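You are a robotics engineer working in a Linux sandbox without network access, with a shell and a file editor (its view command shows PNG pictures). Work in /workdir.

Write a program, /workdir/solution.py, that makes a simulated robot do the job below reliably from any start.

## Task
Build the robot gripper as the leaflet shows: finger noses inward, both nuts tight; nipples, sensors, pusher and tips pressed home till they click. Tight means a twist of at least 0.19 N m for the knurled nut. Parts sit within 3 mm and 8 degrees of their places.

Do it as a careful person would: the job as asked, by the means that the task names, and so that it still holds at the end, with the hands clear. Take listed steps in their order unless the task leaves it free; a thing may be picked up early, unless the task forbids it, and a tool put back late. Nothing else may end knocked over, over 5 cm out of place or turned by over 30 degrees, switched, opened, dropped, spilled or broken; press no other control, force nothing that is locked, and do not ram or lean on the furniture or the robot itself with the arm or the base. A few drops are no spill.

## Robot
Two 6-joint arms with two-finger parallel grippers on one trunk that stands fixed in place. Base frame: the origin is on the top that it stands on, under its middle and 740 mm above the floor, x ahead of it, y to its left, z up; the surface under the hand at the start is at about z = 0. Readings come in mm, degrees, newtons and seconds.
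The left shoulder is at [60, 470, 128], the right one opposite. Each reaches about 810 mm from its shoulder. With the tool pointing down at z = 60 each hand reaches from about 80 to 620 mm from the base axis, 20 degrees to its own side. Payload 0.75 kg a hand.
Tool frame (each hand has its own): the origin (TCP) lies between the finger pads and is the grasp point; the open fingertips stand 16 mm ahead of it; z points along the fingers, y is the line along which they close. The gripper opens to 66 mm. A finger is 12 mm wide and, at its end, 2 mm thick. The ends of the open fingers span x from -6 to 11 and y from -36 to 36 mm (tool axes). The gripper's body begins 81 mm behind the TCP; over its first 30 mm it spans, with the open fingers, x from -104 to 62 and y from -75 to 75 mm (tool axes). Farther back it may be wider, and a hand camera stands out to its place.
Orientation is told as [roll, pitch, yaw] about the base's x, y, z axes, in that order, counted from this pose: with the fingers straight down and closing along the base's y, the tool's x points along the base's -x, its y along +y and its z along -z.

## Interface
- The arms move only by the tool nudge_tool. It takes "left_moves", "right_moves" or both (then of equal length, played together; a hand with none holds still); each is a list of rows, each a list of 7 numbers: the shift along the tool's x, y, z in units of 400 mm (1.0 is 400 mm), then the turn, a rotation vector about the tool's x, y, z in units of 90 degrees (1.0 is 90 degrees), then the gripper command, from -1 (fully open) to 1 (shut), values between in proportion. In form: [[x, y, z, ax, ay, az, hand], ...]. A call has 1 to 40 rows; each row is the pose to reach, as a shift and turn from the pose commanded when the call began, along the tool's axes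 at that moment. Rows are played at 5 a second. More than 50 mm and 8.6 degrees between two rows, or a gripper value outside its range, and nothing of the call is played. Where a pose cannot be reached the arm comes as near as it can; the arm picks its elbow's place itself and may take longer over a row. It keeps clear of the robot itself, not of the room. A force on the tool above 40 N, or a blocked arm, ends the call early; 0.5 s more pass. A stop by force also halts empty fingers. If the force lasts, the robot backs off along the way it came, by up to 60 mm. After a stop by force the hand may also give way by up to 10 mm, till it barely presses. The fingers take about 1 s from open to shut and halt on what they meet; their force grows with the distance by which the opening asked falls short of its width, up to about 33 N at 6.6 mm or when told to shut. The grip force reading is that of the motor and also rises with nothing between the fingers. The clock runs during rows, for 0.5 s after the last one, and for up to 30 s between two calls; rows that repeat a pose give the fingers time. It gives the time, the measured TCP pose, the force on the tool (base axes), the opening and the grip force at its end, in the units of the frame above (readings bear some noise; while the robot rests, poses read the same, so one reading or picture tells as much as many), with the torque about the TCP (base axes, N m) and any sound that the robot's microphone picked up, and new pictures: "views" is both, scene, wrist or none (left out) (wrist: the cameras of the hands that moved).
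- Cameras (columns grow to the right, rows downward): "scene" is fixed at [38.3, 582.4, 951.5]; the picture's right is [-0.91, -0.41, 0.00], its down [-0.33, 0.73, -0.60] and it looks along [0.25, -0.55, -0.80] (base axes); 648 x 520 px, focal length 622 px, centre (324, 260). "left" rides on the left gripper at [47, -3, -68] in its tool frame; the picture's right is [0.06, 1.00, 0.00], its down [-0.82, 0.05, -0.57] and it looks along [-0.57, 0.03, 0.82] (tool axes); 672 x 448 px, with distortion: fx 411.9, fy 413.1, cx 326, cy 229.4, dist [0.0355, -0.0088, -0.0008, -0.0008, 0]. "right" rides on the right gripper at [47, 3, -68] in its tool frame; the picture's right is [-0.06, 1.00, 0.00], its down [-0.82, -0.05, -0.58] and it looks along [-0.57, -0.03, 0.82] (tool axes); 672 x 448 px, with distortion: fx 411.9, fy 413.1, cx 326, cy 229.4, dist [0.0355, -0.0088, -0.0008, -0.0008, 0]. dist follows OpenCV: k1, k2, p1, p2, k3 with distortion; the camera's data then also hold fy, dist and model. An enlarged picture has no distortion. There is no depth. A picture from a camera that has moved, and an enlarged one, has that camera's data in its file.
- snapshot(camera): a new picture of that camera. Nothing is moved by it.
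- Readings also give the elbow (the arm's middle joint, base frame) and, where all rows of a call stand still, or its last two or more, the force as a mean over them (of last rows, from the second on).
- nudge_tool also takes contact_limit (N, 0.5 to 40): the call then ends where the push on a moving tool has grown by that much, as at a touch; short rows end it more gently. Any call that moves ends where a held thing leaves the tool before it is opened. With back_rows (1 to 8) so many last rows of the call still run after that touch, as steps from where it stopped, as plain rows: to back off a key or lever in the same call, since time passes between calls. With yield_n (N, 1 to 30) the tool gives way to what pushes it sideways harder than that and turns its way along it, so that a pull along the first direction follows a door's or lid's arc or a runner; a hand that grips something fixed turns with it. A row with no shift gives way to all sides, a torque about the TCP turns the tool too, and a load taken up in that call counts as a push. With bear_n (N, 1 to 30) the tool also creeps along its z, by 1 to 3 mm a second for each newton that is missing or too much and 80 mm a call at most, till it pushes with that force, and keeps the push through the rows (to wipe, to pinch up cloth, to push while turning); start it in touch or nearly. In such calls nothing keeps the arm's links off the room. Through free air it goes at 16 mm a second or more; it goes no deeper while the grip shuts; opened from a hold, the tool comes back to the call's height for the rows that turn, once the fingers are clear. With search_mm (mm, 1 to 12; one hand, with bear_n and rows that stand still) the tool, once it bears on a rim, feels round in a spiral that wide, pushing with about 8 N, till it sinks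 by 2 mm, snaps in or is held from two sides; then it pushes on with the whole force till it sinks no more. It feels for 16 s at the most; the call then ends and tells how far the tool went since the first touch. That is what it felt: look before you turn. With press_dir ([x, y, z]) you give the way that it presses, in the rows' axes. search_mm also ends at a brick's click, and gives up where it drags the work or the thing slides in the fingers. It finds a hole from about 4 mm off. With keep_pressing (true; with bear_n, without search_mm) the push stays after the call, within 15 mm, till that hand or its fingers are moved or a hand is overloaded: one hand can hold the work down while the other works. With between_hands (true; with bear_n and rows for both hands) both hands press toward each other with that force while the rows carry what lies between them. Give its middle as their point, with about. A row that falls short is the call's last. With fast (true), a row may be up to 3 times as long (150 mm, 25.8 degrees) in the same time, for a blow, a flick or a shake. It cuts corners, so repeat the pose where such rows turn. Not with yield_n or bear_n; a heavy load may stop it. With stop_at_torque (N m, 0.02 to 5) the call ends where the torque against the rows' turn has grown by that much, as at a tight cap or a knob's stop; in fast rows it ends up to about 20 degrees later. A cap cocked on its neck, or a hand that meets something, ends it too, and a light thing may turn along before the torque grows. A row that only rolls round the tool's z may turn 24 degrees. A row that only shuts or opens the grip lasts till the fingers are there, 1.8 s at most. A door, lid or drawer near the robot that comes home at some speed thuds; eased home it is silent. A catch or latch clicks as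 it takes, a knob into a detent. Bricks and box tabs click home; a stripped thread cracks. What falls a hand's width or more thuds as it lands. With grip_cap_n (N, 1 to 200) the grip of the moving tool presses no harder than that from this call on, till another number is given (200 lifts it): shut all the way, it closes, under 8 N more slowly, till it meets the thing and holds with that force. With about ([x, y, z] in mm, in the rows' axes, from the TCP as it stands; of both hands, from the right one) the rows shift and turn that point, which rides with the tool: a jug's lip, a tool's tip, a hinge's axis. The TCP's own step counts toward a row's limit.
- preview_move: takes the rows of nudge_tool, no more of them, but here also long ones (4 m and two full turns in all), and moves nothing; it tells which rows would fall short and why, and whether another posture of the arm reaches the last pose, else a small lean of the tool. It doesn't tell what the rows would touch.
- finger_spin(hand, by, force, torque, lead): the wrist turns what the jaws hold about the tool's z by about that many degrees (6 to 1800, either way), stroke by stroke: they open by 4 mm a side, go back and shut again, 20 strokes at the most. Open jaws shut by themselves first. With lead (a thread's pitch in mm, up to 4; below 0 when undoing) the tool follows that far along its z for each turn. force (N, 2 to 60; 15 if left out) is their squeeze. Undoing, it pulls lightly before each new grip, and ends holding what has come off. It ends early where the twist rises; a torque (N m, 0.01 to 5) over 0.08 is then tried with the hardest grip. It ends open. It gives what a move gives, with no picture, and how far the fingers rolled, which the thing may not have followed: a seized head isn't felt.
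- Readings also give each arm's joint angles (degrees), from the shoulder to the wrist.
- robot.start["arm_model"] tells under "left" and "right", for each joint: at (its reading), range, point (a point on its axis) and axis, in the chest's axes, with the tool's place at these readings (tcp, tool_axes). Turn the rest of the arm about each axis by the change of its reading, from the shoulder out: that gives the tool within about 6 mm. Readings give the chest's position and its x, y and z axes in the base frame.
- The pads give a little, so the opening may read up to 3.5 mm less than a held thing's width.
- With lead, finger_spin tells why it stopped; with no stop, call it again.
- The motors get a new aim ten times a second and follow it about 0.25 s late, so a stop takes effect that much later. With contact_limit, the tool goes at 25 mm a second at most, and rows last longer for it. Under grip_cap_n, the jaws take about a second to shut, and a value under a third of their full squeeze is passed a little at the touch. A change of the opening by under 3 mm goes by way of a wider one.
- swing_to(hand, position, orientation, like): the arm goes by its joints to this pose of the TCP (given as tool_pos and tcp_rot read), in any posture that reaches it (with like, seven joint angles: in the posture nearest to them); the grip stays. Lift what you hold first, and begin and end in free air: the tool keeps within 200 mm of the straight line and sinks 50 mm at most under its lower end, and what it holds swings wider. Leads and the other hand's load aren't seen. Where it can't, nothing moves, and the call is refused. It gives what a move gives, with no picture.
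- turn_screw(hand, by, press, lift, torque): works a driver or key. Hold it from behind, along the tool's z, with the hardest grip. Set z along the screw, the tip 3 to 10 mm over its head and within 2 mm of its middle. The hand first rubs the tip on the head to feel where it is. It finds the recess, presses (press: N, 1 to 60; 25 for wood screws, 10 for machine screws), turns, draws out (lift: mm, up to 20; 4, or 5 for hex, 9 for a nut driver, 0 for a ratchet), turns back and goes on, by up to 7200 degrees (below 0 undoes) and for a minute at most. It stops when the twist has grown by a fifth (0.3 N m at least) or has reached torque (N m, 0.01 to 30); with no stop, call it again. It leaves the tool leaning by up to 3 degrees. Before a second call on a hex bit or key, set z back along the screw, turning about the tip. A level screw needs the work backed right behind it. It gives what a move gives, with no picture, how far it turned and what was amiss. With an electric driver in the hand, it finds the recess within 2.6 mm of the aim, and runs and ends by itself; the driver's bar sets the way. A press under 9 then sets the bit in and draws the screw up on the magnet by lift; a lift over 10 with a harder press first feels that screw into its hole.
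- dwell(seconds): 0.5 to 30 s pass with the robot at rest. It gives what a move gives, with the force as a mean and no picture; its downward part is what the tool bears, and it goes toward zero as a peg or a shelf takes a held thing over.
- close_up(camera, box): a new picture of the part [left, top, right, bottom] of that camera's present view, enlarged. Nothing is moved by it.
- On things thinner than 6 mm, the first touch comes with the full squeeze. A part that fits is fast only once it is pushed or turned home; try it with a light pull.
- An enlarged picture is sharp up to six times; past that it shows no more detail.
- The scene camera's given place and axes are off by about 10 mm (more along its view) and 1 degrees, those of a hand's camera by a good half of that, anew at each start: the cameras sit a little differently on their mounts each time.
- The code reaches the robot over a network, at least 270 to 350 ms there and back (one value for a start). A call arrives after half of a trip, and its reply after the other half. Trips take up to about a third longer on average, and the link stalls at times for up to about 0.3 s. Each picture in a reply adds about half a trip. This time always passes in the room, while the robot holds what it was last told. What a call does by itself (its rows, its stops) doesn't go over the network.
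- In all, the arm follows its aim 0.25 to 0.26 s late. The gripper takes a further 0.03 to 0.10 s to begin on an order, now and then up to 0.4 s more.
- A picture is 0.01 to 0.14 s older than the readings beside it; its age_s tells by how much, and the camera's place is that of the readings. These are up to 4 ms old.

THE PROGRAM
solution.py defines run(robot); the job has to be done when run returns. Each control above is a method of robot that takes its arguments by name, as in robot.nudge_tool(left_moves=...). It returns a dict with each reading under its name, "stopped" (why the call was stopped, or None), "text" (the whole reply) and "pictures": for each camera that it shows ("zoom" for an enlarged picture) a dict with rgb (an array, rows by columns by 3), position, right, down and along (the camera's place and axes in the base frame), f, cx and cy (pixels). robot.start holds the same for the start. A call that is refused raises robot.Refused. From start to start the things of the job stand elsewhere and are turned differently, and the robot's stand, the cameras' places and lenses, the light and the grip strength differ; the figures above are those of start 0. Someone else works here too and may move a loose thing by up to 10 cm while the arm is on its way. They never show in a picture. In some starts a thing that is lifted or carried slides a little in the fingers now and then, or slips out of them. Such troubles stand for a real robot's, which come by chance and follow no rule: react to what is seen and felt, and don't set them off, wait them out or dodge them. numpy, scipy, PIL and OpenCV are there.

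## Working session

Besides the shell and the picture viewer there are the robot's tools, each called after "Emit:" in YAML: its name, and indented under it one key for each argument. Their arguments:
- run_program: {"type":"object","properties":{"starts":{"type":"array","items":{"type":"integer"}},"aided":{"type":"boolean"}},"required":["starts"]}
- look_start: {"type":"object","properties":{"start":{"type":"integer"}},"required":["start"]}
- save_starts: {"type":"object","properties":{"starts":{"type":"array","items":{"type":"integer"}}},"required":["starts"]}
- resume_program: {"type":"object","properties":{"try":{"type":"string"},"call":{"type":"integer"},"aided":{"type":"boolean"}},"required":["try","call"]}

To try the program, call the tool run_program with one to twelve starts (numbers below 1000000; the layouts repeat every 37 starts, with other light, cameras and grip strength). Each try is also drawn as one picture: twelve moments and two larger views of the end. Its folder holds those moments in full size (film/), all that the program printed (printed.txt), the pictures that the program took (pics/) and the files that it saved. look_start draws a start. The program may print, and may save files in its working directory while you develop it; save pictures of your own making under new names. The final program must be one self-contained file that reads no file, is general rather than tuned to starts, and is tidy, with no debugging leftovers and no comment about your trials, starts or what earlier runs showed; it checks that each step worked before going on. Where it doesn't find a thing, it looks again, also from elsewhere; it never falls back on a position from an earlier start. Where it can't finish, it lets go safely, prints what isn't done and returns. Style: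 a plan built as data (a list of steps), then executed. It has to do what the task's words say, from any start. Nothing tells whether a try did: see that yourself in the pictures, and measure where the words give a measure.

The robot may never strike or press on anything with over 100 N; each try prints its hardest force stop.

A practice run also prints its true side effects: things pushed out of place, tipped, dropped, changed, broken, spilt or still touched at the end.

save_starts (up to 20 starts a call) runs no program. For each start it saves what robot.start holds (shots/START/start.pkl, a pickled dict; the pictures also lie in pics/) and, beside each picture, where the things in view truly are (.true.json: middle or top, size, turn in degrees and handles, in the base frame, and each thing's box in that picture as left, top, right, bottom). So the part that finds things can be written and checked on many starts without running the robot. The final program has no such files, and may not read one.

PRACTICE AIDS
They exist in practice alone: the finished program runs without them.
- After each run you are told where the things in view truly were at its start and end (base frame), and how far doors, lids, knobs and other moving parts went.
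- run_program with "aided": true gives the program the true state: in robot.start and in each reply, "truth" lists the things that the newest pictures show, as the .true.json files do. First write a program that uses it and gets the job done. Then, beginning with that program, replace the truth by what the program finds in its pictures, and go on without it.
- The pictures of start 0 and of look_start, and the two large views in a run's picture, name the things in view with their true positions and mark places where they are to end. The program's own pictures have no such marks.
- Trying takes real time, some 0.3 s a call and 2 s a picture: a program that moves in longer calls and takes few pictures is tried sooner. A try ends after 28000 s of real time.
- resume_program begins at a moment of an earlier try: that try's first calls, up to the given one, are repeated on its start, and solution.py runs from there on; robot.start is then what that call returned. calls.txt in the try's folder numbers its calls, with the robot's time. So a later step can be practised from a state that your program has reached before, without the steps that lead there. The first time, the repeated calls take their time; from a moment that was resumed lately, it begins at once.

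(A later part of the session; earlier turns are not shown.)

```bash
cd /workdir && wc -l src/* && cat src/i_job.py
```

```text
   276 src/a_geom.py
    94 src/b_parts.py
   250 src/c_view.py
   127 src/d_kin.py
   372 src/e_world.py
   213 src/f_arm.py
    37 src/g_survey.py
   246 src/h_plan.py
   620 src/i_job.py
    76 src/x2.py
  2311 total


# ---------------------------------------------------------------- handling parts

class Handler:
    """Takes, carries and sets down parts, with one arm at a time, and keeps the map up to date."""

    def __init__(self, arms, table):
        self.arms, self.table = arms, table
        self.arm = arms[0]
        self.vain_searches = 0

    def in_view(self):
        """All that a picture may show: the things of the map and the held part."""
        arm = self.arm
        return self.table.everything + ([Thing(arm.part.kind, arm.body)] if arm.part else [])

    def aloft(self, tool):
        return self.arm.raised(tool, TRAVEL_HEIGHT - tool[2, 3])

    def room_at(self, tool):
        """The least distance from anything of the hand and its load at this pose."""
        arm = self.arm
        shapes = [(hand_shape(WIDEST), tool)] + ([(SHAPES[arm.part.kind], tool @ arm.held)] if arm.part else [])
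        return min(gap_between(shape, place, self.table.everything) for shape, place in shapes)

    def travel(self, tool):
        """Rises and swings to high above the pose; draws the arm in if it would brush something."""
        arm = self.arm
        if arm.tool[2, 3] < TRAVEL_HEIGHT - 20:
            arm.glide(self.aloft(arm.tool), 35)
        goal = self.aloft(tool)
        way = np.linspace(arm.joints, arm.chain.readings_for(goal), 12)
        rooms = [self.room_at(arm.chain.true_tool(joints)) for joints in way]
        if min(rooms) < min(15, rooms[0], rooms[-1]):
            log('    detour', np.round(rooms))
            for joints in way[0], way[-1]:
                arm.swing(arm.polar(290, -arm.sign * joints[0]))
        arm.swing(goal)

    def park(self):
        self.travel(self.arm.polar(*PARKED))

    def use(self, arm):
        if arm is not self.arm:
            self.park()
            self.arm = arm

    def look_round(self, spot, kinds):
        """Looks the table over, near the spot first, till no part of these kinds is missing."""
        def rank(view):
            arm, tool = view
            camera = tool @ arm.chain.mount
            middle = camera[:2, 3] - camera[:2, 2] * camera[2, 3] / camera[2, 2]
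            return length(middle - spot) // 130, arm is not self.arm, length(middle - spot)

        views = sorted(((arm, arm.polar(*view)) for arm in self.arms if not arm.part for view in SURVEY), key=rank)
        for first in range(0, len(views), 4):
            shots = []
            for arm, tool in views[first:first + 4]:
                self.use(arm)
                arm.asked = WIDEST
                self.travel(tool)
                shots.append(arm.look())
            self.table.review(shots)
            log(N(), '   looked round', self.table.missing(self.table.counts), [(t.kind, t.spot.round(), round(lean_of(t.body))) for kind in kinds for t in self.table.of_kind(kind)])
            if not self.table.missing(kinds):
                return
        self.vain_searches += 1

    def locate(self, thing):
        """Finds the thing from close by; it is struck from the map if it is not there."""
        shot, slack = self.arm.look(), spread(2.5, 2.5, 0.4, 0.15, 0.15, 5)
        others = shot.before(thing, self.in_view())
        match = shot.seek(thing.shape, shot.frame(thing), slack, others)
        log(N(), '  seen', thing.kind, round(match.quality, 2), round(match.weakest, 2), len(match.points), twist_between(thing.place, shot.camera @ match.frame))
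        if match.quality < 0.4 or thing.kind in LARGE and match.weakest < 0.58:
            self.table.things.remove(thing)
            raise Mishap(f"the {thing.kind} is not where it was")
        thing.place = levelled(shot.camera @ match.frame, thing.place[2, 3])
        for shape in rests(thing.kind) if thing.shape.is_round else []:
            if shape.is_round and shape is not thing.shape:
                if shot.seek(shape, match.frame, slack, others).evidence > match.evidence + 0.7:
                    thing.shape = shape
                    raise Mishap(f"the {thing.kind} is the other way up")

    def come_down(self, tool):
        """Lowers the open hand to the pose, and does so anew if it ends too far off."""
        arm = self.arm
        for attempt in range(3):
            if attempt:
                arm.glide(arm.raised(tool, 25))
            arm.glide(shifted(tool, UP * 6), 12)
            arm.steer(tool, PINCH)
            st(arm, 'at part', tool)
            if abs(arm.miss(tool, PINCH)).max() < 2 + attempt:
                return
        raise Mishap("the hand does not get there")

    def pinch(self, thing, carry):
        self.use(carry.arm)
        arm = self.arm
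        self.travel(thing.body @ carry.grasp)
        arm.asked = carry.width + 14
        arm.glide(arm.raised(thing.body @ carry.grasp, HOVER), views="wrist")
        self.table.failed_grasps.append(thing.body @ carry.grasp)
        self.locate(thing)
        self.come_down(thing.body @ carry.grasp)
        arm.set_jaws(0, grip_cap_n=6 if thing.kind == "ring" else 200)
        st(arm, 'shut', thing.body @ carry.grasp)
        if abs(arm.opening + 1 - carry.width) > 4:
            raise Mishap(f"the fingers missed the {thing.kind}")
        self.table.failed_grasps.pop()

    def grip(self, thing, carry):
        self.pinch(thing, carry)
        arm = self.arm
        self.table.things.remove(thing)
        arm.part, arm.gripped = thing, arm.opening
        arm.held = inverse(arm.tool) @ thing.body
        arm.held[1, 3] -= apply(arm.held @ carry.grasp, PINCH)[1]

    def pick(self, thing, carry):
        """Grips and lifts the thing; puts it straight back if it does not come up as it stood."""
        self.grip(thing, carry)
        arm, tool = self.arm, self.arm.tool
        arm.load = WEIGHTS.get(thing.kind, 0.0)
        arm.glide(arm.raised(tool, HOVER), 12, views="wrist")
        if self.check_hold(arm.look()) < 0.35:
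            self.come_down(tool)
            self.let_go()
            raise Mishap(f"the {thing.kind} hangs askew")

    def check_hold(self, shot):
        """Finds how the part sits in the fingers, where it may have slid; tells how sure that is."""
        arm, mount = self.arm, self.arm.chain.mount
        lever = retell(pose(-PINCH) @ arm.held)

        def fit(slide, slack):
            frame = inverse(mount) @ shifted(arm.held, -slide * arm.tool[2, :3])
            return shot.fit(SHAPES[arm.part.kind], frame, lever @ slack @ lever.T, (10, 6, 4, 2.5, 1.5))

        match = fit(0, spread(1, 0.4, 0.5, 1, 2, 1))
        slid = max((fit(slide, spread(2, 0.4, 1.5, 1, 5, 2)) for slide in (-6, -3, 0, 3, 6, 9)),
                   key=lambda option: option.evidence)
        log(N(), '  held', round(match.quality, 2), len(match.points), twist_between(arm.held, mount @ match.frame), *(['SLID', round(slid.quality, 2), len(slid.points), twist_between(arm.held, mount @ slid.frame)] if slid.quality > match.quality + 0.05 else []))
        if slid.quality > match.quality + 0.08:
            match = slid
        arm.held = mount @ match.frame
        return match.quality

    def let_go(self, push=0.0):
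        """Opens as wide as there is room, and lifts the hand off."""
        arm = self.arm
        arm.relax(push)
        roomy = gap_between(hand_shape(round(arm.opening) + 17), arm.tool, self.table.everything) > 3
        arm.part = None
        arm.set_jaws(arm.opening + (17 if roomy else 9))
        st(arm, 'open')
        arm.glide(arm.raised(arm.tool, HOVER), 12, views="wrist")

    def set_down(self, goal):
        arm = self.arm
        self.travel(goal.body @ inverse(arm.held))
        arm.glide(arm.raised(goal.body @ inverse(arm.held), HOVER), views="wrist")
        self.check_hold(arm.look())
        tool = goal.body @ inverse(arm.held)
        tool = shifted(tool, UP * max(-clearance(tool), 0))
        arm.glide(shifted(tool, UP * 5), 10)
        for _ in range(3):
            if arm.miss(tool, PINCH)[2] < -0.7:
                arm.steer(shifted(tool, -UP), PINCH, free=0.3)
                st(arm, 'on table', tool)
        if arm.miss(tool, PINCH)[2] < -6:
            self.table.things.append(replace(goal, kind="obstacle"))
            raise Mishap(f"something lies where the {goal.kind} was to stand")
        self.table.things.append(goal)
        self.let_go()
        self.locate(goal)

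    def put_away(self):
        """Sets the held part down on a bare spot, as it stood or lay before."""
        arm, part = self.arm, self.arm.part
        planner, grasp = Planner(self.table, part), inverse(arm.held)

        def cost(goal):
            strain = planner.strain(arm, goal.body @ grasp, round(arm.opening) + 9)
            return min(strain, 50 - arm.margin(goal.body @ grasp)) + length(goal.spot - part.spot) / 200

        self.set_down(min((goal for spot in [part.spot, *planner.free_spots(arm, arm)]
                           for stop in planner.turned(spot, part.shape, 15, 5) for goal in alike(stop)), key=cost))

    def make_room(self, thing, plan):
        """Moves a loose part aside that keeps plan(planner) from finding a carry; tells whether it did."""
        loose = [other for other in self.table.things if other.kind in HOLDS and other is not thing]
        carry = plan(Planner(self.table, thing, ignored=loose))
        claims = carry.claims(thing) if carry else []
        gaps = {other: gap_between(other.shape, other.place, claims) for other in loose}
        for other in sorted(loose, key=gaps.get):
            aside = gaps[other] < 20 and Planner(self.table, other, claims=claims).aside(self.arms)
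            if aside:
                log('##', N(), 'ASIDE', other.kind, other.spot.round(), aside.arm.side, aside.goal.spot)
                self.pick(other, aside)
                self.set_down(aside.goal)
                return True
        return False

    def free_hands(self):
        """Leaves both hands open and empty."""
        for arm in self.arms:
            if arm.part:
                self.use(arm)
                self.put_away()
            elif not arm.asked:
                arm.set_jaws(arm.opening + 10)

    def recover(self, kind):
        """After a mishap: frees the hands, and finds the flange and the parts of this kind anew."""
        spot = self.arm.tool[:2, 3]
        if self.table.missing(["flange"]) and any(arm.part for arm in self.arms):
            self.look_round(spot, ["flange"])
        self.free_hands()
        self.look_round(spot, [kind, "flange"])

    def withdraw(self):
        """Sets down what is still held, and takes the hands clear."""
        for _ in range(3):
            try:
                self.free_hands()
                return self.park()
            except Mishap as mishap:
                print(f"withdraw: {mishap}")


# ---------------------------------------------------------------- building

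TIGHT = 0.19  # N m
FREE_RUN = 5.7 * 360  # how far a nut on its six turns of thread is sure to run freely


@dataclass(frozen=True)
class Step:
    """What to do, with which part, and its seat (x, y, z, yaw) on the flange.

    The part goes `depth` deep into or onto its `base`, and may have to click there.
    """
    action: str
    kind: str
    seat: tuple
    depth: float = 0.0
    base: str = "flange"
    clicks: bool = False


class Builder(Handler):
    """Puts the parts onto the flange."""

    def __init__(self, arms, table):
        super().__init__(arms, table)
        self.seat = self.target = None
        self.done, self.turned = set(), Counter()

    @property
    def stack(self):
        """The flange with all that is built onto it."""
        for thing in self.table.of_kind("flange"):
            return thing
        raise Mishap("the flange is not to be seen")

    def rebuild(self, step, seat):
        """Notes that the step's part sits at this pose on the flange or, given None, is not there."""
        before = self.table.built.members
        members = [(shape, frame) for shape, frame in before
                   if shape is not SHAPES[step.kind] or length(frame[:2, 3] - step.seat[:2]) > 1]
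        if seat is None:
            self.done -= {other for other in self.done if (other.kind, other.seat[0]) == (step.kind, step.seat[0])}
        else:
            members.append((SHAPES[step.kind], seat))
        self.table.counts[step.kind] -= len(members) - len(before)
        self.stack.shape = self.table.built = group(members)

    def see_stack(self, shot):
        """The pose of the flange as this shot shows it."""
        stack = self.stack
        match = shot.seek(stack.shape, shot.frame(stack), spread(2, 2, 0.5, 0.15, 0.15, 0.6),
                          shot.before(stack, self.in_view()))
        log(N(), '  stack', round(match.quality, 2), round(match.weakest, 2), len(match.points), twist_between(stack.place, shot.camera @ match.frame))
        if len(match.points) < 50:
            return None
        if match.quality < 0.4 or match.weakest < 0.28:
            self.table.things.remove(stack)
            raise Mishap("the flange is not where it was")
        stack.place = levelled(shot.camera @ match.frame)
        return shot.camera @ match.frame

    def member(self, shot, seen, kind, spot):
        """The pose on the flange of the built part nearest to the spot, and all that may hide it."""
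        members, frame = self.table.built.members, inverse(shot.camera) @ seen
        place = min((place for shape, place in members if shape is SHAPES[kind]),
                    key=lambda place: length(place[:3, 3] - spot))
        others = [(shape, frame @ other) for shape, other in members if other is not place]
        return place, others + shot.before(self.stack, self.in_view())

    def see_base(self, shot, seen, step, seat):
        """The seat as the play of the part that bears it has shifted it."""
        base, others = self.member(shot, seen, step.base, seat[:3, 3])
        frame, rock = inverse(shot.camera) @ seen, 40 / SHAPES[step.base].radius
        match = shot.seek(SHAPES[step.base], frame @ base, spread(1, 1, 0.2, rock, rock, rock), others)
        log(N(), '  base', round(match.quality, 2), len(match.points), twist_between(frame @ base, match.frame))
        if len(match.points) < 30 or match.quality < 0.55:
            return self.seat
        return inverse(frame) @ match.frame @ inverse(base) @ seat

    def see_seated(self, step):
        """How high over its seat the picture shows the step's part; it is struck off if it is not there."""
        shot, shape = self.arm.look(), SHAPES[step.kind]
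        seen = self.see_stack(shot)
        seen = self.stack.place if seen is None else seen
        place, others = self.member(shot, seen, step.kind, step.seat[:3])
        self.target = seen @ levelled(place, step.seat[2])
        frame = inverse(shot.camera) @ self.target
< truncated lines 333-338 >
..._play if in_play.quality > match.quality - 0.1 else match
        log(N(), '  seated', step.kind, round(match.quality, 2), len(match.points), twist_between(frame, match.frame))
        if match.quality < 0.35 and len(match.points) > 30:
            self.rebuild(step, None)
            raise Mishap(f"the {step.kind} is not in its place")
        return twist_between(frame, match.frame)[2]

    def aim(self, step, seat):
        """Finds the held part and its seat in one picture."""
        shot = self.arm.look()
        self.check_hold(shot)
        seen = self.see_stack(shot)
        if seen is not None:
            if step.base != "flange":
                self.seat = self.see_base(shot, seen, step, seat)
            entry = seen @ self.seat @ pose(UP * step.depth)
            self.target = levelled(entry, entry[2, 3] - step.depth)

    def tool_at(self, height):
        """The tool's pose with the held part so high over its seat."""
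        return shifted(self.target, UP * height) @ inverse(self.arm.held)

    @property
    def offset(self):
        return self.arm.body[:3, 3] - self.target[:3, 3]

    def vantage(self):
        """A pose near the seat from which the camera sees the stack past a large held part."""
        arm, shot, stack = self.arm, self.arm.look(), self.stack
        load = [(SHAPES[arm.part.kind], inverse(arm.chain.mount) @ arm.held)]

        def merit(tool):
            if arm.margin(tool) < 0 or self.room_at(tool) < 15:
                return 0
            return len(shot.outline(stack.shape, inverse(tool @ arm.chain.mount) @ stack.place, load)[0])

        return max((self.aloft(self.tool_at(0) @ pose((back, aside, 0)))
                    for back in (0, 60, 120) for aside in (0, -70, 70)), key=merit)

    def sink(self, step):
        """Lowers the lined-up part into its seat, feeling for the way; tells whether it is nearly home."""
        arm, point = self.arm, self.arm.held[:3, 3]
        arm.heard = ""
        for level, free in ((7, 0.6), (3, 0.4), (-4, 0)):
            arm.steer(self.tool_at(step.depth + level), point, free=free)
            st(arm, 'level %d' % level, self.tool_at(step.depth + level))
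        if self.offset[2] > step.depth - 1 and length(self.offset[:2]) > 2:
            arm.steer(self.tool_at(step.depth + 2), point, free=0)
            st(arm, 'recentred', self.tool_at(step.depth + 2))
        for attempt in range(3):
            entered = max(step.depth - self.offset[2], 0)
            if entered < 2.5 and (entered > 1 or not attempt):
                arm.steer(self.tool_at(step.depth - entered - 1), point, rub=3.5, push=2, free=0)
                st(arm, 'rubbed', self.tool_at(step.depth))
        while 2.5 < self.offset[2] < step.depth - 2.5:
            before = self.offset[2]
            arm.steer(self.tool_at(max(before - 12, 0)), point, push=1, free=0)
            st(arm, 'down', self.tool_at(0))
            if self.offset[2] > max(before - 3, 2.5):
                arm.steer(self.tool_at(self.offset[2] - 2), point, rub=2.5, push=4, free=0)
                st(arm, 'rubbed', self.tool_at(0))
                if self.offset[2] > before - 3:
                    break
        return self.offset[2] < min(step.depth - 2.5, 7) and length(self.offset[:2]) < 6

    def press_home(self, step):
        """Presses ever harder till the part clicks or, if it is not to click, is down; tells whether it is."""
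        arm = self.arm
        for push in (8, 14, 20) if step.clicks else (3, 7):
            if arm.clicked:
                break
            arm.press(push, views="wrist")
            st(arm, 'pressed %d' % push, self.tool_at(0))
            self.check_hold(arm.look())
            if self.offset[2] < -7 and step.base == "finger":
                bases = [other for other in self.done if other.kind == step.base]
                self.rebuild(min(bases, key=lambda base: abs(base.seat[0] - step.seat[0])), None)
                raise Mishap(f"the {step.base} has come off")
            if not step.clicks and self.offset[2] < 2:
                return True
        return arm.clicked

    def leave_seated(self, step, seat):
        """Lets go of the part; the step counts as done until a check says otherwise."""
        self.rebuild(step, seat)
        self.done.add(step)
        self.let_go(1.5 if step.clicks else 0.0)

    def press_again(self, step, seat):
        """Takes a new hold of a part that stands loose in its seat, and presses it home."""
        thing = Thing(step.kind, self.stack.place @ seat)
        self.rebuild(step, None)
        self.table.things.append(thing)
        planner = Planner(self.table, thing)
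        carry = cheapest(planner.carry(arm, thing, [thing], HOVER, SLIGHT_LEANS) for arm in self.arms)
        if not carry:
            raise Mishap(f"the {step.kind} cannot be reached")
        carry.arm.heard = ""
        self.grip(thing, carry)
        self.press_home(step)
        self.leave_seated(step, seat)

    def insert(self, step, goal):
        arm = self.arm
        self.seat = seat = inverse(self.stack.place) @ goal.place
        self.target = goal.place
        if step.kind in LARGE:
            self.travel(self.vantage())
            self.aim(step, seat)
        self.travel(self.tool_at(0))
        for attempt in range(5):
            for height in (60, 12):
                arm.glide(arm.raised(self.tool_at(0), step.depth + height), views="wrist")
                self.aim(step, seat)
            save('m', self)
            if self.sink(step) and (self.press_home(step) or attempt > 0 and step.kind in SMALL):
                break
            log('   NOT SEATED', self.offset)
            arm.glide(arm.raised(arm.tool, step.depth + 12 - self.offset[2]), 8)
        else:
            raise Mishap(f"the {step.kind} does not go in")
        log('   SEATED', attempt, self.offset)
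        self.leave_seated(step, seat)
        height = self.see_seated(step)
        if step.clicks and not arm.clicked:
            log('   PRESS AGAIN', arm.heard)
            self.press_again(step, seat)
        if not (self.arm.clicked if step.clicks else height < 2.5):
            log('   LOOSE', height)
            self.rebuild(step, None)
            self.table.things.append(Thing(step.kind, shifted(self.stack.place @ seat, UP * max(height, 0))))

    def draw_in(self, step):
        """Drags the flange by the stud at this seat, if no hand could turn a nut there."""
        stack, stud = self.stack, np.array(step.seat[:3], float)

        def plan(planner):
            return planner.toward_reach(self.arms, stud)

        far = min(length((apply(stack.place, stud) - arm.chain.shoulder)[:2]) for arm in self.arms) > EASY_REACH
        carry = far and plan(Planner(self.table, stack))
        if carry:
            log('##', N(), 'DRAG', carry.arm.side, twist_between(stack.place, carry.goal.place), carry.cost, 'lean', round(180 - lean_of(stack.body @ carry.grasp)))
            self.pinch(stack, carry)
            start = self.arm.tool
            self.arm.glide(carry.goal.place @ carry.grasp, 5)
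            st(self.arm, 'dragged', carry.goal.place @ carry.grasp)
            stack.place = dragged(stack, stud, -self.arm.miss(start, PINCH) * (1, 1, 0)).place
            self.let_go()
            self.locate(stack)
        elif not (far and self.make_room(stack, plan)):
            self.done.add(step)

    def mount(self, step):
        """Moves a part one stage on: upright, into reach, or into its seat."""
        seats = alike(Thing(step.kind, self.stack.place @ flat_pose(*step.seat)))
        things = sorted(self.table.of_kind(step.kind),
                        key=lambda thing: lean_of(thing.body) + length(thing.spot - seats[0].spot) / 100)

        def plan(planner):
            if planner.thing.shape is SHAPES[step.kind]:
                return planner.toward_seat(self.arms, seats, step.depth + 12)
            return planner.toward_upright(self.arms)

        for thing in things:
            carry = plan(Planner(self.table, thing))
            if carry:
                log('##', N(), step.kind, round(lean_of(thing.body)), thing.spot.round(), carry.arm.side, 'direct' if carry.goal in seats else carry.goal.spot, 'cost', round(carry.cost, 1), 'lean', round(180 - lean_of(thing.body @ carry.grasp)), 'joints', carry.arm.chain.joints(thing.body @ carry.grasp).round(), carry.arm.chain.joints(carry.goal.body @ carry.grasp).round())
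                self.pick(thing, carry)
                return self.insert(step, carry.goal) if carry.goal in seats else self.set_down(carry.goal)
        if not any(self.make_room(thing, plan) for thing in things):
            raise Mishap(f"no {step.kind} is there to be taken")

    def grip_nut(self, step):
        """Takes a new grip on the nut; tells how high the nut still is."""
        arm, height = self.arm, self.see_seated(step)
        self.rebuild(step, shifted(flat_pose(*step.seat), UP * height))
        tool = pose(self.target[:3, 3] + UP * (height + 26), tool_rotation(yaw_of(arm.tool[:3, :3] @ TOOL_DOWN)))
        tool = tool @ pose((-1.5, 0, 0))
        log('    miss', arm.miss(tool, PINCH))
        if length(arm.miss(tool, PINCH) * (1, 1, 0.5)) > 2:
            arm.glide(arm.raised(tool, 25))
            self.come_down(tool)
        arm.set_jaws(0, grip_cap_n=200)
        if abs(arm.opening - 24.5) > 3:
            raise Mishap("the fingers missed the nut")
        return height

    def free_rolls(self, arm, spot):
        """The widest run of tool poses over the spot through which the hand can roll freely."""
        bearing = np.degrees(np.arctan2(*(spot - arm.chain.shoulder)[1::-1]))
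        tools = [pose(spot, tool_rotation(bearing - roll)) for roll in range(-140, 141, 10)]
        runs = itertools.groupby(tools, lambda tool: not arm.is_held_off(tool)
                                 and gap_between(hand_shape(40), tool, self.table.fixtures) > 12)
        return max((list(run) for free, run in runs if free), key=len, default=[])

    def wring(self, high, idle):
        """Turns the held nut on in short steps, till the fingers walk off it; yields its twist at each."""
        arm, peak, start, firm = self.arm, 0.0, None, 0
        while arm.joints[5] < high - 10 and firm < 3:
            if peak < 0.09:
                start = arm.tool
            elif length(arm.miss(start, PINCH * UP)[:2]) > 3.5:
                return
            arm.roll(15 if peak < 0.09 else 4, 2)
            peak = max(peak, arm.twist - idle)
            firm += arm.twist - idle > 1.5 * TIGHT
            yield arm.twist - idle

    def tighten(self, step):
        """Runs the nut down in long strokes, then turns it in short steps till the twist is high."""
        spot = apply(self.stack.place, step.seat[:3]) + UP * 28
        self.use(min(self.arms, key=lambda arm: length(spot - arm.chain.shoulder)))
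        arm, tools = self.arm, self.free_rolls(self.arm, spot)
        if len(tools) < 5:
            raise Mishap("there is no room to turn the nut")
        low, high = (arm.chain.readings_for(tool)[5] for tool in (tools[0], tools[-1]))
        log('##', N(), 'tighten', arm.side, low, high, arm.chain.joints(tools[0]).round())
        self.travel(tools[0])
        arm.asked = 40
        arm.glide(arm.raised(tools[0], HOVER))
        frictions, idle, rises, slips = [], [0.1], [0.0] * 3, 0
        for _ in range(int(3500 / (high - low)) + 5):
            arm.set_jaws(40)
            arm.roll(low - arm.joints[5], views="wrist")
            frictions.append(abs(arm.twist))
            height = self.grip_nut(step)
            run = min(height * 360, FREE_RUN - self.turned[step], high - arm.joints[5])
            self.turned[step] += high - arm.joints[5]
            if run > 15 and not slips:
                arm.roll(run, 2)
                idle.append(arm.twist)
                st(arm, 'ran %d %.2f' % (run, arm.twist))
            stroke = list(self.wring(high, np.median(idle)))
            log(N(), '  wrung', np.round(np.array(stroke) * 100).astype(int))
            rises = sorted(rises + stroke)
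            slips += max(stroke, default=0) > TIGHT
            if rises[-3] > 1.5 * TIGHT or slips == 5:
                break
        log('   TIGHT', np.round(rises[-4:], 2), round(np.median(idle), 2), slips, arm.reply[arm.side + '_finger_force'])
        twist = rises[-3] + np.median(idle) - np.median(frictions)
        print(f"tighten nut: twist of {twist:.2f} N m")
        self.let_go()
        if twist > 1.2 * TIGHT and self.see_seated(step) < 2.5:
            self.done.add(step)


PLAN = [
    Step("draw_in", "flange", (-STUD_X, STACK_Y, 25, 0)),
    Step("draw_in", "flange", (STUD_X, STACK_Y, 25, 0)),
    Step("mount", "sensor", (-63, PORT_Y, 4, 0), 10, clicks=True),
    Step("mount", "sensor", (63, PORT_Y, 4, 0), 10, clicks=True),
    Step("mount", "nipple", (-21, PORT_Y, 4, 30), 10, clicks=True),
    Step("mount", "nipple", (21, PORT_Y, 4, 30), 10, clicks=True),
    Step("mount", "ring", (0, STACK_Y, 14, 0), 8),
    Step("mount", "pin", (-DOWEL_X, STACK_Y, 3, 0), 11),
    Step("mount", "pin", (DOWEL_X, STACK_Y, 3, 0), 11),
    Step("mount", "housing", (0, STACK_Y, 14, 0), 60),
    Step("mount", "piston", (0, STACK_Y, 24, 0), 14, "housing"),
    Step("mount", "guide", (0, STACK_Y, 38, 0), 36),
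    Step("mount", "slide", (-SLIDE_X, STACK_Y, 42, 0), 10, "guide"),
    Step("mount", "slide", (SLIDE_X, STACK_Y, 42, 0), 10, "guide"),
    Step("mount", "cover", (0, STACK_Y, 52, 0), 26),
    Step("mount", "pusher", (0, STACK_Y, 64, 0), 8, "piston", clicks=True),
    Step("mount", "nut", (-STUD_X, STACK_Y, 67, 0), 7),
    Step("tighten", "nut", (-STUD_X, STACK_Y, 61, 0)),
    Step("mount", "nut", (STUD_X, STACK_Y, 67, 0), 7),
    Step("tighten", "nut", (STUD_X, STACK_Y, 61, 0)),
    Step("mount", "finger", (-SLIDE_X, STACK_Y, 62, 0), 16, "slide"),
    Step("mount", "finger", (SLIDE_X, STACK_Y, 62, 180), 16, "slide"),
    Step("mount", "tip", (FINGER_PIN_X - SLIDE_X, STACK_Y, 102, 0), 8, "finger", clicks=True),
    Step("mount", "tip", (SLIDE_X - FINGER_PIN_X, STACK_Y, 102, 0), 8, "finger", clicks=True),
]


def carry_out(builder, plan):
    """Works at the first step that is not done, and looks round after each mishap."""
    tries, troubled = Counter(), False
    while step := next((step for step in plan if step not in builder.done), None):
        tries[step] += 1
        if tries[step] > 14 or builder.vain_searches > 3:
            return
        begin(builder, step, tries[step])
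        try:
            if troubled:
                builder.recover(step.kind)
                troubled = False
            getattr(builder, step.action)(step)
            truth_of(step) if step in builder.done else 0
        except Mishap as mishap:
            log('!!', N(), mishap, builder.arm.tool[:3, 3], builder.arm.reply["clock"])
            save('e', builder)
            print(f"{step.action} {step.kind}: {mishap}")
            troubled = True
```

```bash
cd /workdir && grep -n "STEP 15" runs/064_start3723/log.txt | head -3; awk '/STEP 14 mount cover try 1/,0' runs/064_start3723/log.txt | cut -c1-190 | head -70; cat full.py final_run.py
```

```text
372:=== STEP 15 mount pusher try 1 call 429 t 772.8
385:=== STEP 15 mount pusher try 2 call 447 t 815.6
397:=== STEP 15 mount pusher try 3 call 464 t 847.8
=== STEP 14 mount cover try 1 call 390 t 697.4
## 390 cover 0 [384. 171.] left [170. 12.] cost 7.3 lean 0 joints [-43. 26. 95. 0. 59. 51.] [-77. 31. 86. 0. 63. 13.]
394 seen cover 0.9 0.89 334 [ 0.09 0.29 0.13 -0.02 -0.18 0.24]
396 l at part miss [-1.2 0.2 -0.8] [-0.2 0.2 -0.1] F [0.2, -1.7, 2.8] open 60.2
397 l shut miss [-0.8 0.2 -1.6] [-0.1 0.1 -0.2] F [-1.1, 1.7, 4.8] open 45.4
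398 held 0.9 457 [-0.01 -0. -0.19 0.03 0.03 -0.09]
401 held 0.91 457 [ 0. -0.02 -0.05 -0.01 0. -0.01]
403 l on table miss [-1.2 0.2 -1.1] [ 0. -0.1 -0.3] F [0.7, -0.9, 0.6] open 45.4
405 l open pos [168.2 10.6 14.6] F [-1.1, 1.0, -0.6] open 62.4
406 TRUTH odd cover [176. 13. 5.] yaw -91.0 tilt 0
406 seen cover 0.88 0.86 331 [ 1.34 1.87 -1.26 -0. -0.23 -0.42]
=== STEP 14 mount cover try 2 call 406 t 728.5
## 406 cover 0 [168. 13.] right direct cost 4.8 lean 0 joints [ 77. 36. 78. 0. 66. -12.] [52. 24. 87. 0. 69. 61.]
410 seen cover 0.93 0.93 331 [ 0.81 0.82 -0.74 -0. 0.02 -0.26]
412 r at part miss [ 0.1 -0.7 -1. ] [-0.1 0.1 0.1] F [0.6, 0.3, 2.3] open 60.2
413 r shut miss [-0.1 -0.7 -1.7] [-0.2 0.2 0.1] F [0.3, -2.2, 4.5] open 45.4
414 held 0.91 452 [ 0.23 0. -0.78 0.13 -0.19 0.01]
417 held 0.89 452 [-0.1 0.01 -0.16 0.04 0.02 -0.08]
417 stack 0.8 0.75 331 [-0.01 0.46 -0.29 0.06 0.05 -0.11]
419 held 0.89 451 [-0.07 -0.02 0.03 -0.17 -0.01 0. ]
419 stack 0.9 0.81 71 [ 0.69 -0.15 0.01 -0.02 0. -0.03]
420 held 0.88 451 [-0.02 0. 0.05 -0.01 0.02 0.09]
420 stack 0.89 0.86 229 [-0.28 0.32 -0.82 0.1 -0.07 0.1 ]
421 r level 7 miss [-1.3 0.1 -0.8] [-0.3 0.2 0.1] F [-1.4, -1.3, 0.1] open 45.4
422 r level 3 miss [1.7 0.5 0.6] [-0.3 -0.5 0.1] F [0.7, -0.3, 1.2] open 45.4
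423 r level -4 miss [1.1 1.2 1.3] [ 0.1 -0.5 -0.1] F [1.1, 1.3, 1.1] open 45.4
424 r down miss [ 0.2 0.1 11.3] [-0.1 -0.5 -0. ] F [1.3, 0.7, 1.8] open 45.4
425 r down miss [-0.3 -0.2 -0.1] [-0. -0.5 0. ] F [1.4, 1.4, 3.7] open 45.4
426 r pressed 3 miss [-0.1 -0.3 -0.4] [ 0. -0.6 0. ] F [-0.5, 0.1, 6.5] open 45.4
426 held 0.86 451 [ 0.04 -0.01 0.03 0.25 0.71 0.06]
SEATED 0 [-0.11 -0.34 -0.41]
428 r open pos [ 340.5 -108.8 67.4] F [2.3, 2.4, 0.0] open 62.4
429 TRUTH odd cover [ 346. -109. 57.] yaw 171.0 tilt 0
429 stack 0.73 0.7 873 [-0.18 -0.55 -1.18 -0.42 0.21 -0.03]
429 seated cover 0.87 290 [-0.02 -0.08 -0.03 -0.12 0. 0.1 ]
TRUE cover [0.5 0.4 0.6] 0 0.0 flange [350.0, -87.0, 37.0] 171.0
=== STEP 15 mount pusher try 1 call 429 t 772.8
## 429 pusher 180 [ 49. -187.] right [ 110. -180.] cost 15.9 lean 44 joints [ 70. 22. 117. 31. 77. 29.] [107. 20. 122. -42. 73. 126.]
432 seen pusher 0.83 0.82 70 [-1.56 1.06 0.22 -0.01 0.02 -0. ]
434 r at part miss [-0.6 -1.2 -0.1] [-0.2 0.4 0.2] F [-0.1, -1.4, 5.1] open 32.2
435 r shut miss [-1.2 -0.2 -0.3] [-0. 0.5 -0. ] F [0.1, -1.8, 6.0] open 16.8
436 held 0.86 68 [ 0.08 -0.03 0.08 0.11 0.32 0. ]
437 SWING REFUSED [ 70.77 3.12 102.24 30.07 102.7 51.25] [107.47 -0.08 107.94 -41.69 96.69 108.53]
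440 held 0.62 68 [ 0.11 -0.04 0.64 -0.24 -1.91 0.01]
442 r on table miss [-0.3 -0. 3. ] [ 0. -0.2 -0.2] F [-5.3, -3.3, 15.9] open 16.8
443 r on table miss [-0.4 0. 3. ] [ 0.2 -0.2 -0.2] F [-5.3, -3.0, 16.2] open 16.8
444 r on table miss [-0.3 -0. 2.9] [ 0.4 -0.5 -0. ] F [-6.6, -1.8, 19.9] open 16.8
446 r open pos [ 103.1 -182.8 22.4] F [-5.5, -8.6, 16.4] open 31.4
447 seen pusher 0.69 0.62 105 [ 2.63 -3.42 0.74 0. -0.01 -1.28]
=== STEP 15 mount pusher try 2 call 447 t 815.6
## 447 pusher 90 [ 113. -183.] right [ 110. -180.] cost 7.8 lean 24 joints [ 64. 9. 126. 26. 58. -131.] [104. 16. 123. -38. 68. -37.]
450 seen pusher 0.65 0.58 151 [-1.79 -0.09 0.37 0. 0.02 -2.32]
452 r at part miss [0.2 0.4 0.7] [-0.1 0.1 -0.3] F [-0.2, 2.4, 3.1] open 31.9
453 r shut miss [ 0.1 0.3 -0.7] [ 0. 0.1 -0.4] F [0.9, 1.5, 3.8] open 16.8
454 held 0.65 83 [-0.29 0.08 -0.08 -0.33 1.22 -0. ]
457 held 0.83 82 [-0.57 -0.15 0.9 -0.4 -0.35 0.01]
459 r on table miss [0.3 0.8 1.8] [ 0.2 -0.1 -0.3] F [-1.2, -0.9, 10.1] open 16.8
460 r on table miss [0.8 1. 1.7] [ 0.1 -0.3 -0.1] F [-2.5, -2.0, 10.7] open 16.8
461 r on table miss [1.2 1.2 1.9] [ 0.3 -0.6 -0. ] F [-2.0, 1.8, 14.1] open 16.8
463 r open pos [ 103.1 -176.2 18.4] F [0.7, -1.4, -0.1] open 33.6
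464 seen pusher 0.49 0.43 108 [-4.52 2.15 -0.05 -0. -0. 7.04]
=== STEP 15 mount pusher try 3 call 464 t 847.8
## 464 pusher 26 [ 106. -177.] right [ 122. -120.] cost 5.5 lean 0 joints [ 80. 3. 129. -0. 48. 88.] [ 80. 12. 116. -0. 52. 5.]
467 seen pusher 0.65 0.59 112 [ 0.6 -0.61 0.21 0.01 0.01 -14.07]
469 r at part miss [ 0.3 -0.5 -0.4] [-0.2 0.2 -0.3] F [-0.4, 0.1, 1.4] open 32.5
470 r shut miss [ 1.2 -0.6 -0.9] [-0.2 -0.1 -0.6] F [0.4, 0.3, 4.8] open 16.2
471 held 0.56 78 [ 0.86 -0.02 -0.17 -0.09 -0.87 -0. ] SLID 0.65 89 [ 3.63 -0.04 -1.07 -0.31 -10.04 0.1 ]
474 held 0.63 90 [-0.17 -0.11 0.07 0.18 -0.77 -0.01]
476 r on table miss [ 1.1 -0.4 -1.3] [0.4 0.1 0. ] F [-1.1, -0.5, 4.9] open 16.2
478 r open pos [ 124.2 -116.4 22.3] F [-1.5, -4.0, -0.2] open 33.3
def run(robot):
    go(fresh(robot))


def run(robot):
    arms = [Arm(robot, "left"), Arm(robot, "right")]
    try:
        builder = Builder(arms, survey(robot, arms))
    except Mishap as mishap:
        print(f"Nothing is done; the table could not be looked over: {mishap}")
        return
    carry_out(builder, PLAN)
    builder.withdraw()
    undone = [f"{step.action} {step.kind}" for step in PLAN if step not in builder.done]
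    print("Not done: " + ", ".join(undone) if undone else "The gripper is built.")
```

```bash
cd /workdir && cat src/b_parts.py src/c_view.py
```

```text
# ---------------------------------------------------------------- the parts

STUD_X, DOWEL_X, SLIDE_X, STACK_Y, PORT_Y = 74, 42, 33, 22, -32
FLANGE_TOP, STUD_TOP = 14, 74
FINGER_PIN_X = 12.3


def pair(x, y=0):
    return [(-x, y), (x, y)]


def flange_shape():
    shape = Shape().prism(rectangle(184, 100), 0.2, FLANGE_TOP - 0.2)
    shape.holes(4.15, FLANGE_TOP - 0.2, pair(21, PORT_Y) + pair(63, PORT_Y) + pair(DOWEL_X, STACK_Y))
    for x, y in pair(STUD_X, STACK_Y):
        shape.lathe([(2.9, FLANGE_TOP), (2.9, STUD_TOP - 1.2), (1.8, STUD_TOP)], x, y)
    return shape.lathe([(6, FLANGE_TOP), (6, 20.8), (4.9, 21.9)], 0, STACK_Y)


def plate_shape(height, bore, window=None):
    shape = Shape().prism(rectangle(172, 46), 0, height)
    shape.holes(3.55, height, pair(STUD_X)).holes(bore, height, [(0, 0)])
    if window is None:
        return shape.holes(4.4, height, pair(DOWEL_X))
    for x, y in pair(SLIDE_X):
        shape.loop(rectangle(*window, x, y), height)
    return shape


def finger_shape():
    shape = Shape().prism(rectangle(24, 24), 0, 30.3).loop(rectangle(24, 24), 15.5)
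    shape.loop(rectangle(15, 15), 0)
    shape.prism(rectangle(32.7, 24, 4.35), 30.3, 39.9)
    return shape.lathe([(3, 40), (3, 47), (2, 48)], FINGER_PIN_X)


def leaflet_shape():
    shape = Shape()
    face = np.array([(0, -210, 0), (0, 210, 0), (130, 210, 282), (130, -210, 282)], float)
    shape.lines += zip(face, np.roll(face, 1, 0))
    return shape.solid(np.r_[face, face[:2] + (195, 0, 0)])


SHAPES = {
    "leaflet": leaflet_shape(),
    "trunk": Shape().lathe([(56, 0), (56, 40), (42, 40), (42, 100), (25, 100), (25, 600)]),
    "mount": Shape().prism(polygon(109, 16)[1::2], 0, 9).lathe([(68, 9), (68, 82), (55, 82), (55, 160)]),
    "flange": flange_shape(),
    "rack": Shape().prism(rectangle(111.7, 73.7), 0, 16).holes(
        4.1, 16, list(itertools.product((-38, 0, 38), (-19, 19)))),
    "housing": plate_shape(24, 15.9),
    "guide": plate_shape(14, 7.05, (39.7, 25.6)),
    "cover": plate_shape(8.7, 7.05, (26, 16.2)),
    "sensor": Shape().lathe([(3, 0), (4, 1), (4, 10), (7, 10), (7, 27), (6, 28), (4, 28), (4, 35),
                             (3, 36)]),
    "nipple": Shape().lathe([(3, 0), (3.95, 1), (3.95, 10)]).prism(polygon(8.6, 6), 10, 22).lathe(
        [(3.5, 22), (3.5, 26), (4.6, 26), (3.2, 33)]),
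    "ring": Shape().lathe([(13, 0), (13, 10), (6.5, 10)]),
    "pin": Shape().lathe([(3, 0), (4, 1), (4, 28.5), (2.55, 30)]),
    "piston": Shape().lathe([(15.5, 0.3), (15.5, 2.7), (15.5, 5.8), (15.5, 11), (6, 11), (6, 38.5),
                             (4.7, 39.9), (3, 39.9), (3, 47), (2, 48)]),
    "slide": Shape().prism(rectangle(38, 24), 0, 8.7).prism(rectangle(14.1, 14.1), 8.7, 34.4).prism(
        rectangle(14.1, 14.1), 34.4, 35.9, rectangle(11.1, 11.1)),
    "pusher": Shape().lathe([(3.2, 0), (9, 0), (9, 12.9), (7, 14.9)]),
    "nut": Shape().lathe([(3.25, 0), (7, 0), (7, 6), (13, 6), (13, 18), (3.25, 18)]),
    "finger": finger_shape(),
    "tip": Shape().lathe([(3.2, 0), (8, 0), (8, 18.1), (6, 20.1)]),
}

SYMMETRY = {"flange": 360, "leaflet": 360, "finger": 360, "rack": 180, "housing": 180, "guide": 180,
            "cover": 180, "slide": 180, "nipple": 60}
LARGE = {"flange": 1, "rack": 1, "housing": 1, "guide": 1, "cover": 1}
SMALL = {"sensor": 2, "nipple": 2, "ring": 1, "pin": 2, "piston": 1, "slide": 2, "pusher": 1,
         "nut": 2, "finger": 2, "tip": 2}
TINTS = {"housing": (0.11, 1.0), "guide": (-0.4, -0.6), "nipple": (0.22, 0.7), "sensor": (-0.45, 0.3),
         "ring": (0.5, 0.55), "tip": (0.9, 0.0)}
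WEIGHTS = {"housing": 4.5, "guide": 2.5, "cover": 1.7, "slide": 0.8, "finger": 0.7}  # newtons


@cache
def rests(kind):
    """The part's shapes as it may come to rest on the table, the upright one first."""
    shape, found = SHAPES[kind], {}
    corners = shape.corners - shape.centre_of_mass
    rocked = unit(at_height(polygon(0.4, 12), 1))
    for down in ConvexHull(corners).equations[:, :3]:
        steady = (corners @ turn_onto(UP, down) @ rocked.T).max(0).min() > (corners @ down).max()
        if steady and down[2] > -0.99 and (kind != "ring" or down[2] < 0.99):
            if shape.is_round:
                down = np.array([length(down[:2]), 0, down[2]])
            side = round(np.degrees(np.arctan2(down[1], down[0] + 1e-6))) % SYMMETRY.get(kind, 360)
            found.setdefault((round(down[2], 2), side), down)
    return [shape] + [tipped(shape, down) for down in found.values()]

# ---------------------------------------------------------------- pictures

def camera_pose(data):
    axes = Rotation.from_matrix(np.transpose([data["right"], data["down"], data["along"]]))
    return pose(data["position"], axes.as_matrix())


class Picture:
    """One picture with its lens; all points are in the camera's frame."""

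    def __init__(self, data):
        self.focal = np.array([data["f"], data.get("fy", data["f"])], float)
        self.centre = np.array([data["cx"], data["cy"]], float) - 0.5
        self.dist = np.array(data.get("dist", np.zeros(5)), float)
        self._fine = cv2.GaussianBlur(np.asarray(data["rgb"]).astype(np.uint16) * 256, (7, 7), 0.7)
        self.size = np.array(self._fine.shape[1::-1])
        steps = length(self.smooth[::3, 2:] - self.smooth[::3, :-2]) / 2
        self.grain = float(np.median(steps)) + 0.35
        self.glare = cv2.erode(self.smooth.min(2), np.ones((3, 3))) > 248
        self.blocked = np.zeros(self.size[::-1], bool)
        self._ridges = {}

    @property
    def smooth(self):
        return self._fine / np.float32(256)

    def _bend(self, flat):
        k1, k2, p1, p2 = self.dist[:4]
        x, y = flat[..., 0], flat[..., 1]
        r2 = np.minimum(x * x + y * y, 1.5)
        radial = k1 * r2 + k2 * r2 * r2
        return np.stack([x * radial + 2 * p1 * x * y + p2 * (r2 + 2 * x * x),
                         y * radial + 2 * p2 * x * y + p1 * (r2 + 2 * y * y)], -1)

    def project(self, points):
        flat = points[..., :2] / np.maximum(points[..., 2:], 1.0)
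        return (flat + self._bend(flat.clip(-1.2, 1.2))) * self.focal + self.centre

    def rays(self, pixels):
        bent = (np.asarray(pixels, float) - self.centre) / self.focal
        flat = bent - self._bend(bent - self._bend(bent))
        return np.concatenate([flat, np.ones(flat.shape[:-1] + (1,))], -1)

    def shows(self, pixels, margin=3):
        inside = ((pixels >= margin) & (pixels <= self.size - 1 - margin)).all(-1)
        cells = np.clip(pixels.round().astype(int), 0, self.size - 1)
        return inside & ~self.blocked[cells[..., 1], cells[..., 0]]

    def sample(self, pixels):
        pixels = pixels.astype(np.float32)
        return cv2.remap(self._fine, pixels[..., 0], pixels[..., 1], cv2.INTER_LINEAR,
                         borderMode=cv2.BORDER_REPLICATE) / np.float32(256)

    def colours(self, where):
        return self._fine[where] / np.float32(256)

    def cover(self, placed, grow=0):
        """Which pixels the (shape, frame) pairs cover."""
        mask = np.zeros(self.size[::-1], np.uint8)
        for shape, frame in placed:
            for solid in shape.solids:
                seen = apply(frame, solid)
                if seen[:, 2].max() > 5:
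                    corners = self.project(seen).clip(-3e4, 3e4).round().astype(np.int32)
                    cv2.fillConvexPoly(mask, cv2.convexHull(corners), 1)
        brush = cv2.getStructuringElement(cv2.MORPH_ELLIPSE, (2 * abs(grow) + 1,) * 2)
        return (cv2.dilate if grow > 0 else cv2.erode)(mask, brush) > 0

    def outline(self, shape, frame, others=(), gap=4.0):
        """The shape's visible edge points (own frame), their pixels and their normals there."""
        distance = max(length(apply(frame, shape.middle)), 60)
        points, ways = shape.edges(inverse(frame)[:3, 3], gap * distance / self.focal[0])
        seen = apply(frame, points)
        pixels = self.project(seen)
        along = self.project(seen + 0.1 * ways @ frame[:3, :3].T) - pixels
        keep = self.shows(pixels) & (seen[:, 2] > 15)
        keep &= length(along) > 0.02 * self.focal[0] / np.maximum(seen[:, 2], 15)
        for other, other_frame in [(shape, frame), *others]:
            if keep.any():
                back = inverse(other_frame)
                keep[keep] = ~other.hides(apply(back, seen[keep]), back[:3, 3])
        return points[keep], pixels[keep], unit(along[keep])[:, ::-1] * (1, -1)

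    def find_edges(self, pixels, normals, reach):
        """For each pixel: how far along its normal the likeliest edge lies, and how clear it is."""
        if not len(pixels):
            return np.zeros(0), np.zeros(0)
        steps = np.arange(-np.ceil(reach) - 2, np.ceil(reach) + 2.1, 0.5)
        line = pixels[:, None] + steps[:, None] * normals[:, None]
        aside = normals[:, None, ::-1] * (1.3, -1.3)
        profile = (self.sample(line - aside) + self.sample(line) + self.sample(line + aside)) / 3
        slope = length(profile[:, 4:] - profile[:, :-4] + profile[:, 3:-1] - profile[:, 1:-3]) / 3
        before, middle, after, steps = slope[:, :-2], slope[:, 1:-1], slope[:, 2:], steps[3:-3]
        clear = np.maximum(middle / self.grain - 1.0, 0)
        clear = np.where((middle >= before) & (middle > after), clear / (clear + 2.0), 0)
        best = (clear * np.exp(-(steps / reach) ** 2)).argmax(1)
        pick = np.arange(len(pixels)), best
        bend = np.minimum(before[pick] - 2 * middle[pick] + after[pick], -1e-6)
        fine = np.clip(0.25 * (before[pick] - after[pick]) / bend, -0.3, 0.3)
        return steps[best] + fine, clear[pick]

    @cached_property
    def gradient(self):
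        """How sharp an edge each pixel lies on (in grains), and the angle of its normal."""
        dx = cv2.Sobel(self.smooth, -1, 1, 0, scale=1 / 8)
        dy = cv2.Sobel(self.smooth, -1, 0, 1, scale=1 / 8)
        broad = np.hypot(*(length(cv2.GaussianBlur(d, (0, 0), 4)) for d in (dx, dy)))
        even = cv2.GaussianBlur((dx * dx - dy * dy).sum(2), (0, 0), 0.8)
        odd = cv2.GaussianBlur(2 * (dx * dy).sum(2), (0, 0), 0.8)
        return np.float16([(np.hypot(even, odd) ** 0.5 - broad) / self.grain, np.arctan2(odd, even) / 2])

    def ridges(self, scale):
        """For eight directions, a shrunken map of where an edge of that direction is near."""
        if scale not in self._ridges:
            strength, angle = np.float32(self.gradient)
            clear = np.maximum(strength - 0.8, 0) * ~self.blocked
            clear = clear / (clear + 1.0)
            maps = []
            for index in range(8):
                layer = clear * np.maximum(np.cos(2 * angle - np.float32(index * np.pi / 4)), 0) ** 2
                layer = cv2.GaussianBlur(layer, (0, 0), 0.7)
                layer = cv2.dilate(layer, np.ones((2 * scale - 1,) * 2))[::scale, ::scale]
                maps.append(cv2.GaussianBlur(layer, (0, 0), 0.7))
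            maps = np.array(maps)
            self._ridges[scale] = np.int8((120 * (maps - 0.5 * np.roll(maps, 4, 0))).round())
        return self._ridges[scale]

    def likely_shifts(self, shape, frame, radius, scale=1, others=(), count=3):
        """The best (score, pixel shift) pairs for laying the shape's edges on the picture's."""
        _, pixels, normals = self.outline(shape, frame, others, 2.0 + scale)
        if len(pixels) < 8:
            return []
        skip = len(pixels) // 250 + 1
        pixels, normals = pixels[::skip], normals[::skip]
        span = int(min(radius, 200) / scale) + 1
        cells = (pixels / scale).round().astype(int)
        low, high = cells.min(0) - span, cells.max(0) + span + 1
        maps = self.ridges(scale)
        window = np.zeros((8, *(high - low)[::-1]), np.float32)
        part = maps[:, max(low[1], 0):high[1], max(low[0], 0):high[0]]
        left, top = np.maximum(-low, 0)
        window[:, top:top + part.shape[1], left:left + part.shape[2]] = part
        layers = (np.arctan2(normals[:, 1], normals[:, 0]) * 8 / np.pi).round().astype(int) % 8
        side = 2 * span + 1
        score = sum(window[layer, y:y + side, x:x + side]
                    for layer, (x, y) in zip(layers, cells - span - low)) / len(cells)
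        rows, columns = np.nonzero(score >= cv2.dilate(score, np.ones((5, 5))))
        order = np.argsort(-score[rows, columns])[:count]
        return [(float(score[rows[i], columns[i]]), scale * (np.array([columns[i], rows[i]]) - span))
                for i in order]

    def swung(self, frame, point, shift):
        """The frame turned about the camera so that its point moves by so many pixels."""
        seen = apply(frame, point)
        pixel = self.project(seen).clip(0, self.size)
        return pose(rotation=turn_onto(unit(self.rays(pixel)), unit(self.rays(pixel + shift)))) @ frame

    def match(self, shape, frame, reach, others=(), gap=4.0):
        points, pixels, normals = self.outline(shape, frame, others, gap)
        offsets, clear = self.find_edges(pixels, normals, reach)
        worth = np.where(self.glare[tuple(pixels.round().astype(int).T[::-1])], 0.25, 1.0)
        return Match(self, frame, points, pixels + offsets[:, None] * normals, normals, clear, worth)

    def fit(self, shape, frame, slack, reaches=(6, 4, 2.5, 1.5), others=(), anchor=None):
        """Lays the shape on the picture's edges; slack is the covariance of the anchor."""
        anchor = frame if anchor is None else anchor
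        hold = np.linalg.inv(slack)
        for reach in reaches:
            match = self.match(shape, frame, reach, others)
            if len(match.points) < 6:
                break
            for _ in range(3):
                stiffness, pull = match.equations(frame, reach)
                frame = nudged(frame, np.linalg.solve(
                    stiffness + hold, pull - hold @ twist_between(anchor, frame)))
        return self.match(shape, frame, 1.5, others)

    def seek(self, shape, frame, slack, others=(), yaws=None, tries=2):
        """The best match of the shape within three deviations of where it is expected."""
        zoom = self.focal[0] / max(apply(frame, shape.middle)[2], 60)
        radius = 3 * np.sqrt(np.linalg.eigvalsh(slack[:3, :3])[-1]) * zoom
        scale = int(np.clip(min(radius / 12, shape.radius * zoom / 20), 1, 4))
        step = np.degrees((2 + 2 * scale) / (shape.radius * zoom))
        span = min(2.5 * np.sqrt(slack[5, 5]), 180) if yaws is None else yaws / 2
        count = 0 if shape.is_round else round(span / step)
        guesses = []
        for yaw in np.arange(-count, count + 1) * step:
            turned = frame @ flat_pose(0, 0, 0, yaw)
            guesses += [(score, turned, shift)
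                        for score, shift in self.likely_shifts(shape, turned, radius, scale, others, 2)]
        best = self.fit(shape, frame, slack, (3, 2, 1.5), others)
        for _, turned, shift in sorted(guesses, key=lambda guess: -guess[0])[:tries]:
            reaches = (12, 8, 5, 3, 2, 1.5)[4 - scale:]
            match = self.fit(shape, self.swung(turned, shape.middle, shift), slack, reaches, others, turned)
            best = max(best, match, key=lambda option: option.evidence)
        return best


@dataclass
class Match:
    """Edge points of a shape, each paired with an edge of the picture; in glare they are worth little."""
    picture: Picture
    frame: np.ndarray
    points: np.ndarray
    found: np.ndarray
    normals: np.ndarray
    clear: np.ndarray
    worth: np.ndarray

    def errors(self, frame):
        pixels = self.picture.project(apply(frame, self.points))
        return ((self.found - pixels) * self.normals).sum(1)

    def equations(self, frame, reach):
        """Normal equations for a twist of the shape along its own axes."""
        seen = apply(frame, self.points)
        across = self.normals * self.picture.focal / seen[:, 2:]
        push = np.c_[across, -(across * seen[:, :2]).sum(1) / seen[:, 2]] @ frame[:3, :3]
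        slopes = np.c_[push, np.cross(self.points, push) * RAD]
        errors = self.errors(frame)
        scatter = 0.2 + 0.25 * reach
        weights = self.clear / (1 + (errors / scatter) ** 2) ** 1.5 / (1.5 * scatter) ** 2
        return slopes.T @ (slopes * weights[:, None]), slopes.T @ (weights * errors)

    def sighting(self):
        """The frame that the picture alone tells, and how firmly it tells each of six ways."""
        stiffness, pull = self.equations(self.frame, 1.5)
        return nudged(self.frame, np.linalg.solve(stiffness + 0.1 * np.eye(6), pull)), stiffness

    @cached_property
    def scores(self):
        near = np.exp(-0.5 * (self.errors(self.frame) / 0.9) ** 2)
        return np.minimum(self.clear / 0.35, self.worth) * near

    @property
    def quality(self):
        """The share of the expected edges that the picture bears out."""
        return float(self.scores.sum() / self.worth.sum()) if len(self.points) >= 6 else 0.0

    @property
    def weakest(self):
        """That share among the edges of the direction that fits worst."""
        weights = (self.normals @ polygon(1, 12)[:6].T) ** 4
        return float(np.min((self.scores @ weights + 4 * self.quality) / (self.worth @ weights + 4)))

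    @property
    def evidence(self):
        return (self.quality - 0.4) * np.sqrt(self.worth.sum())
```

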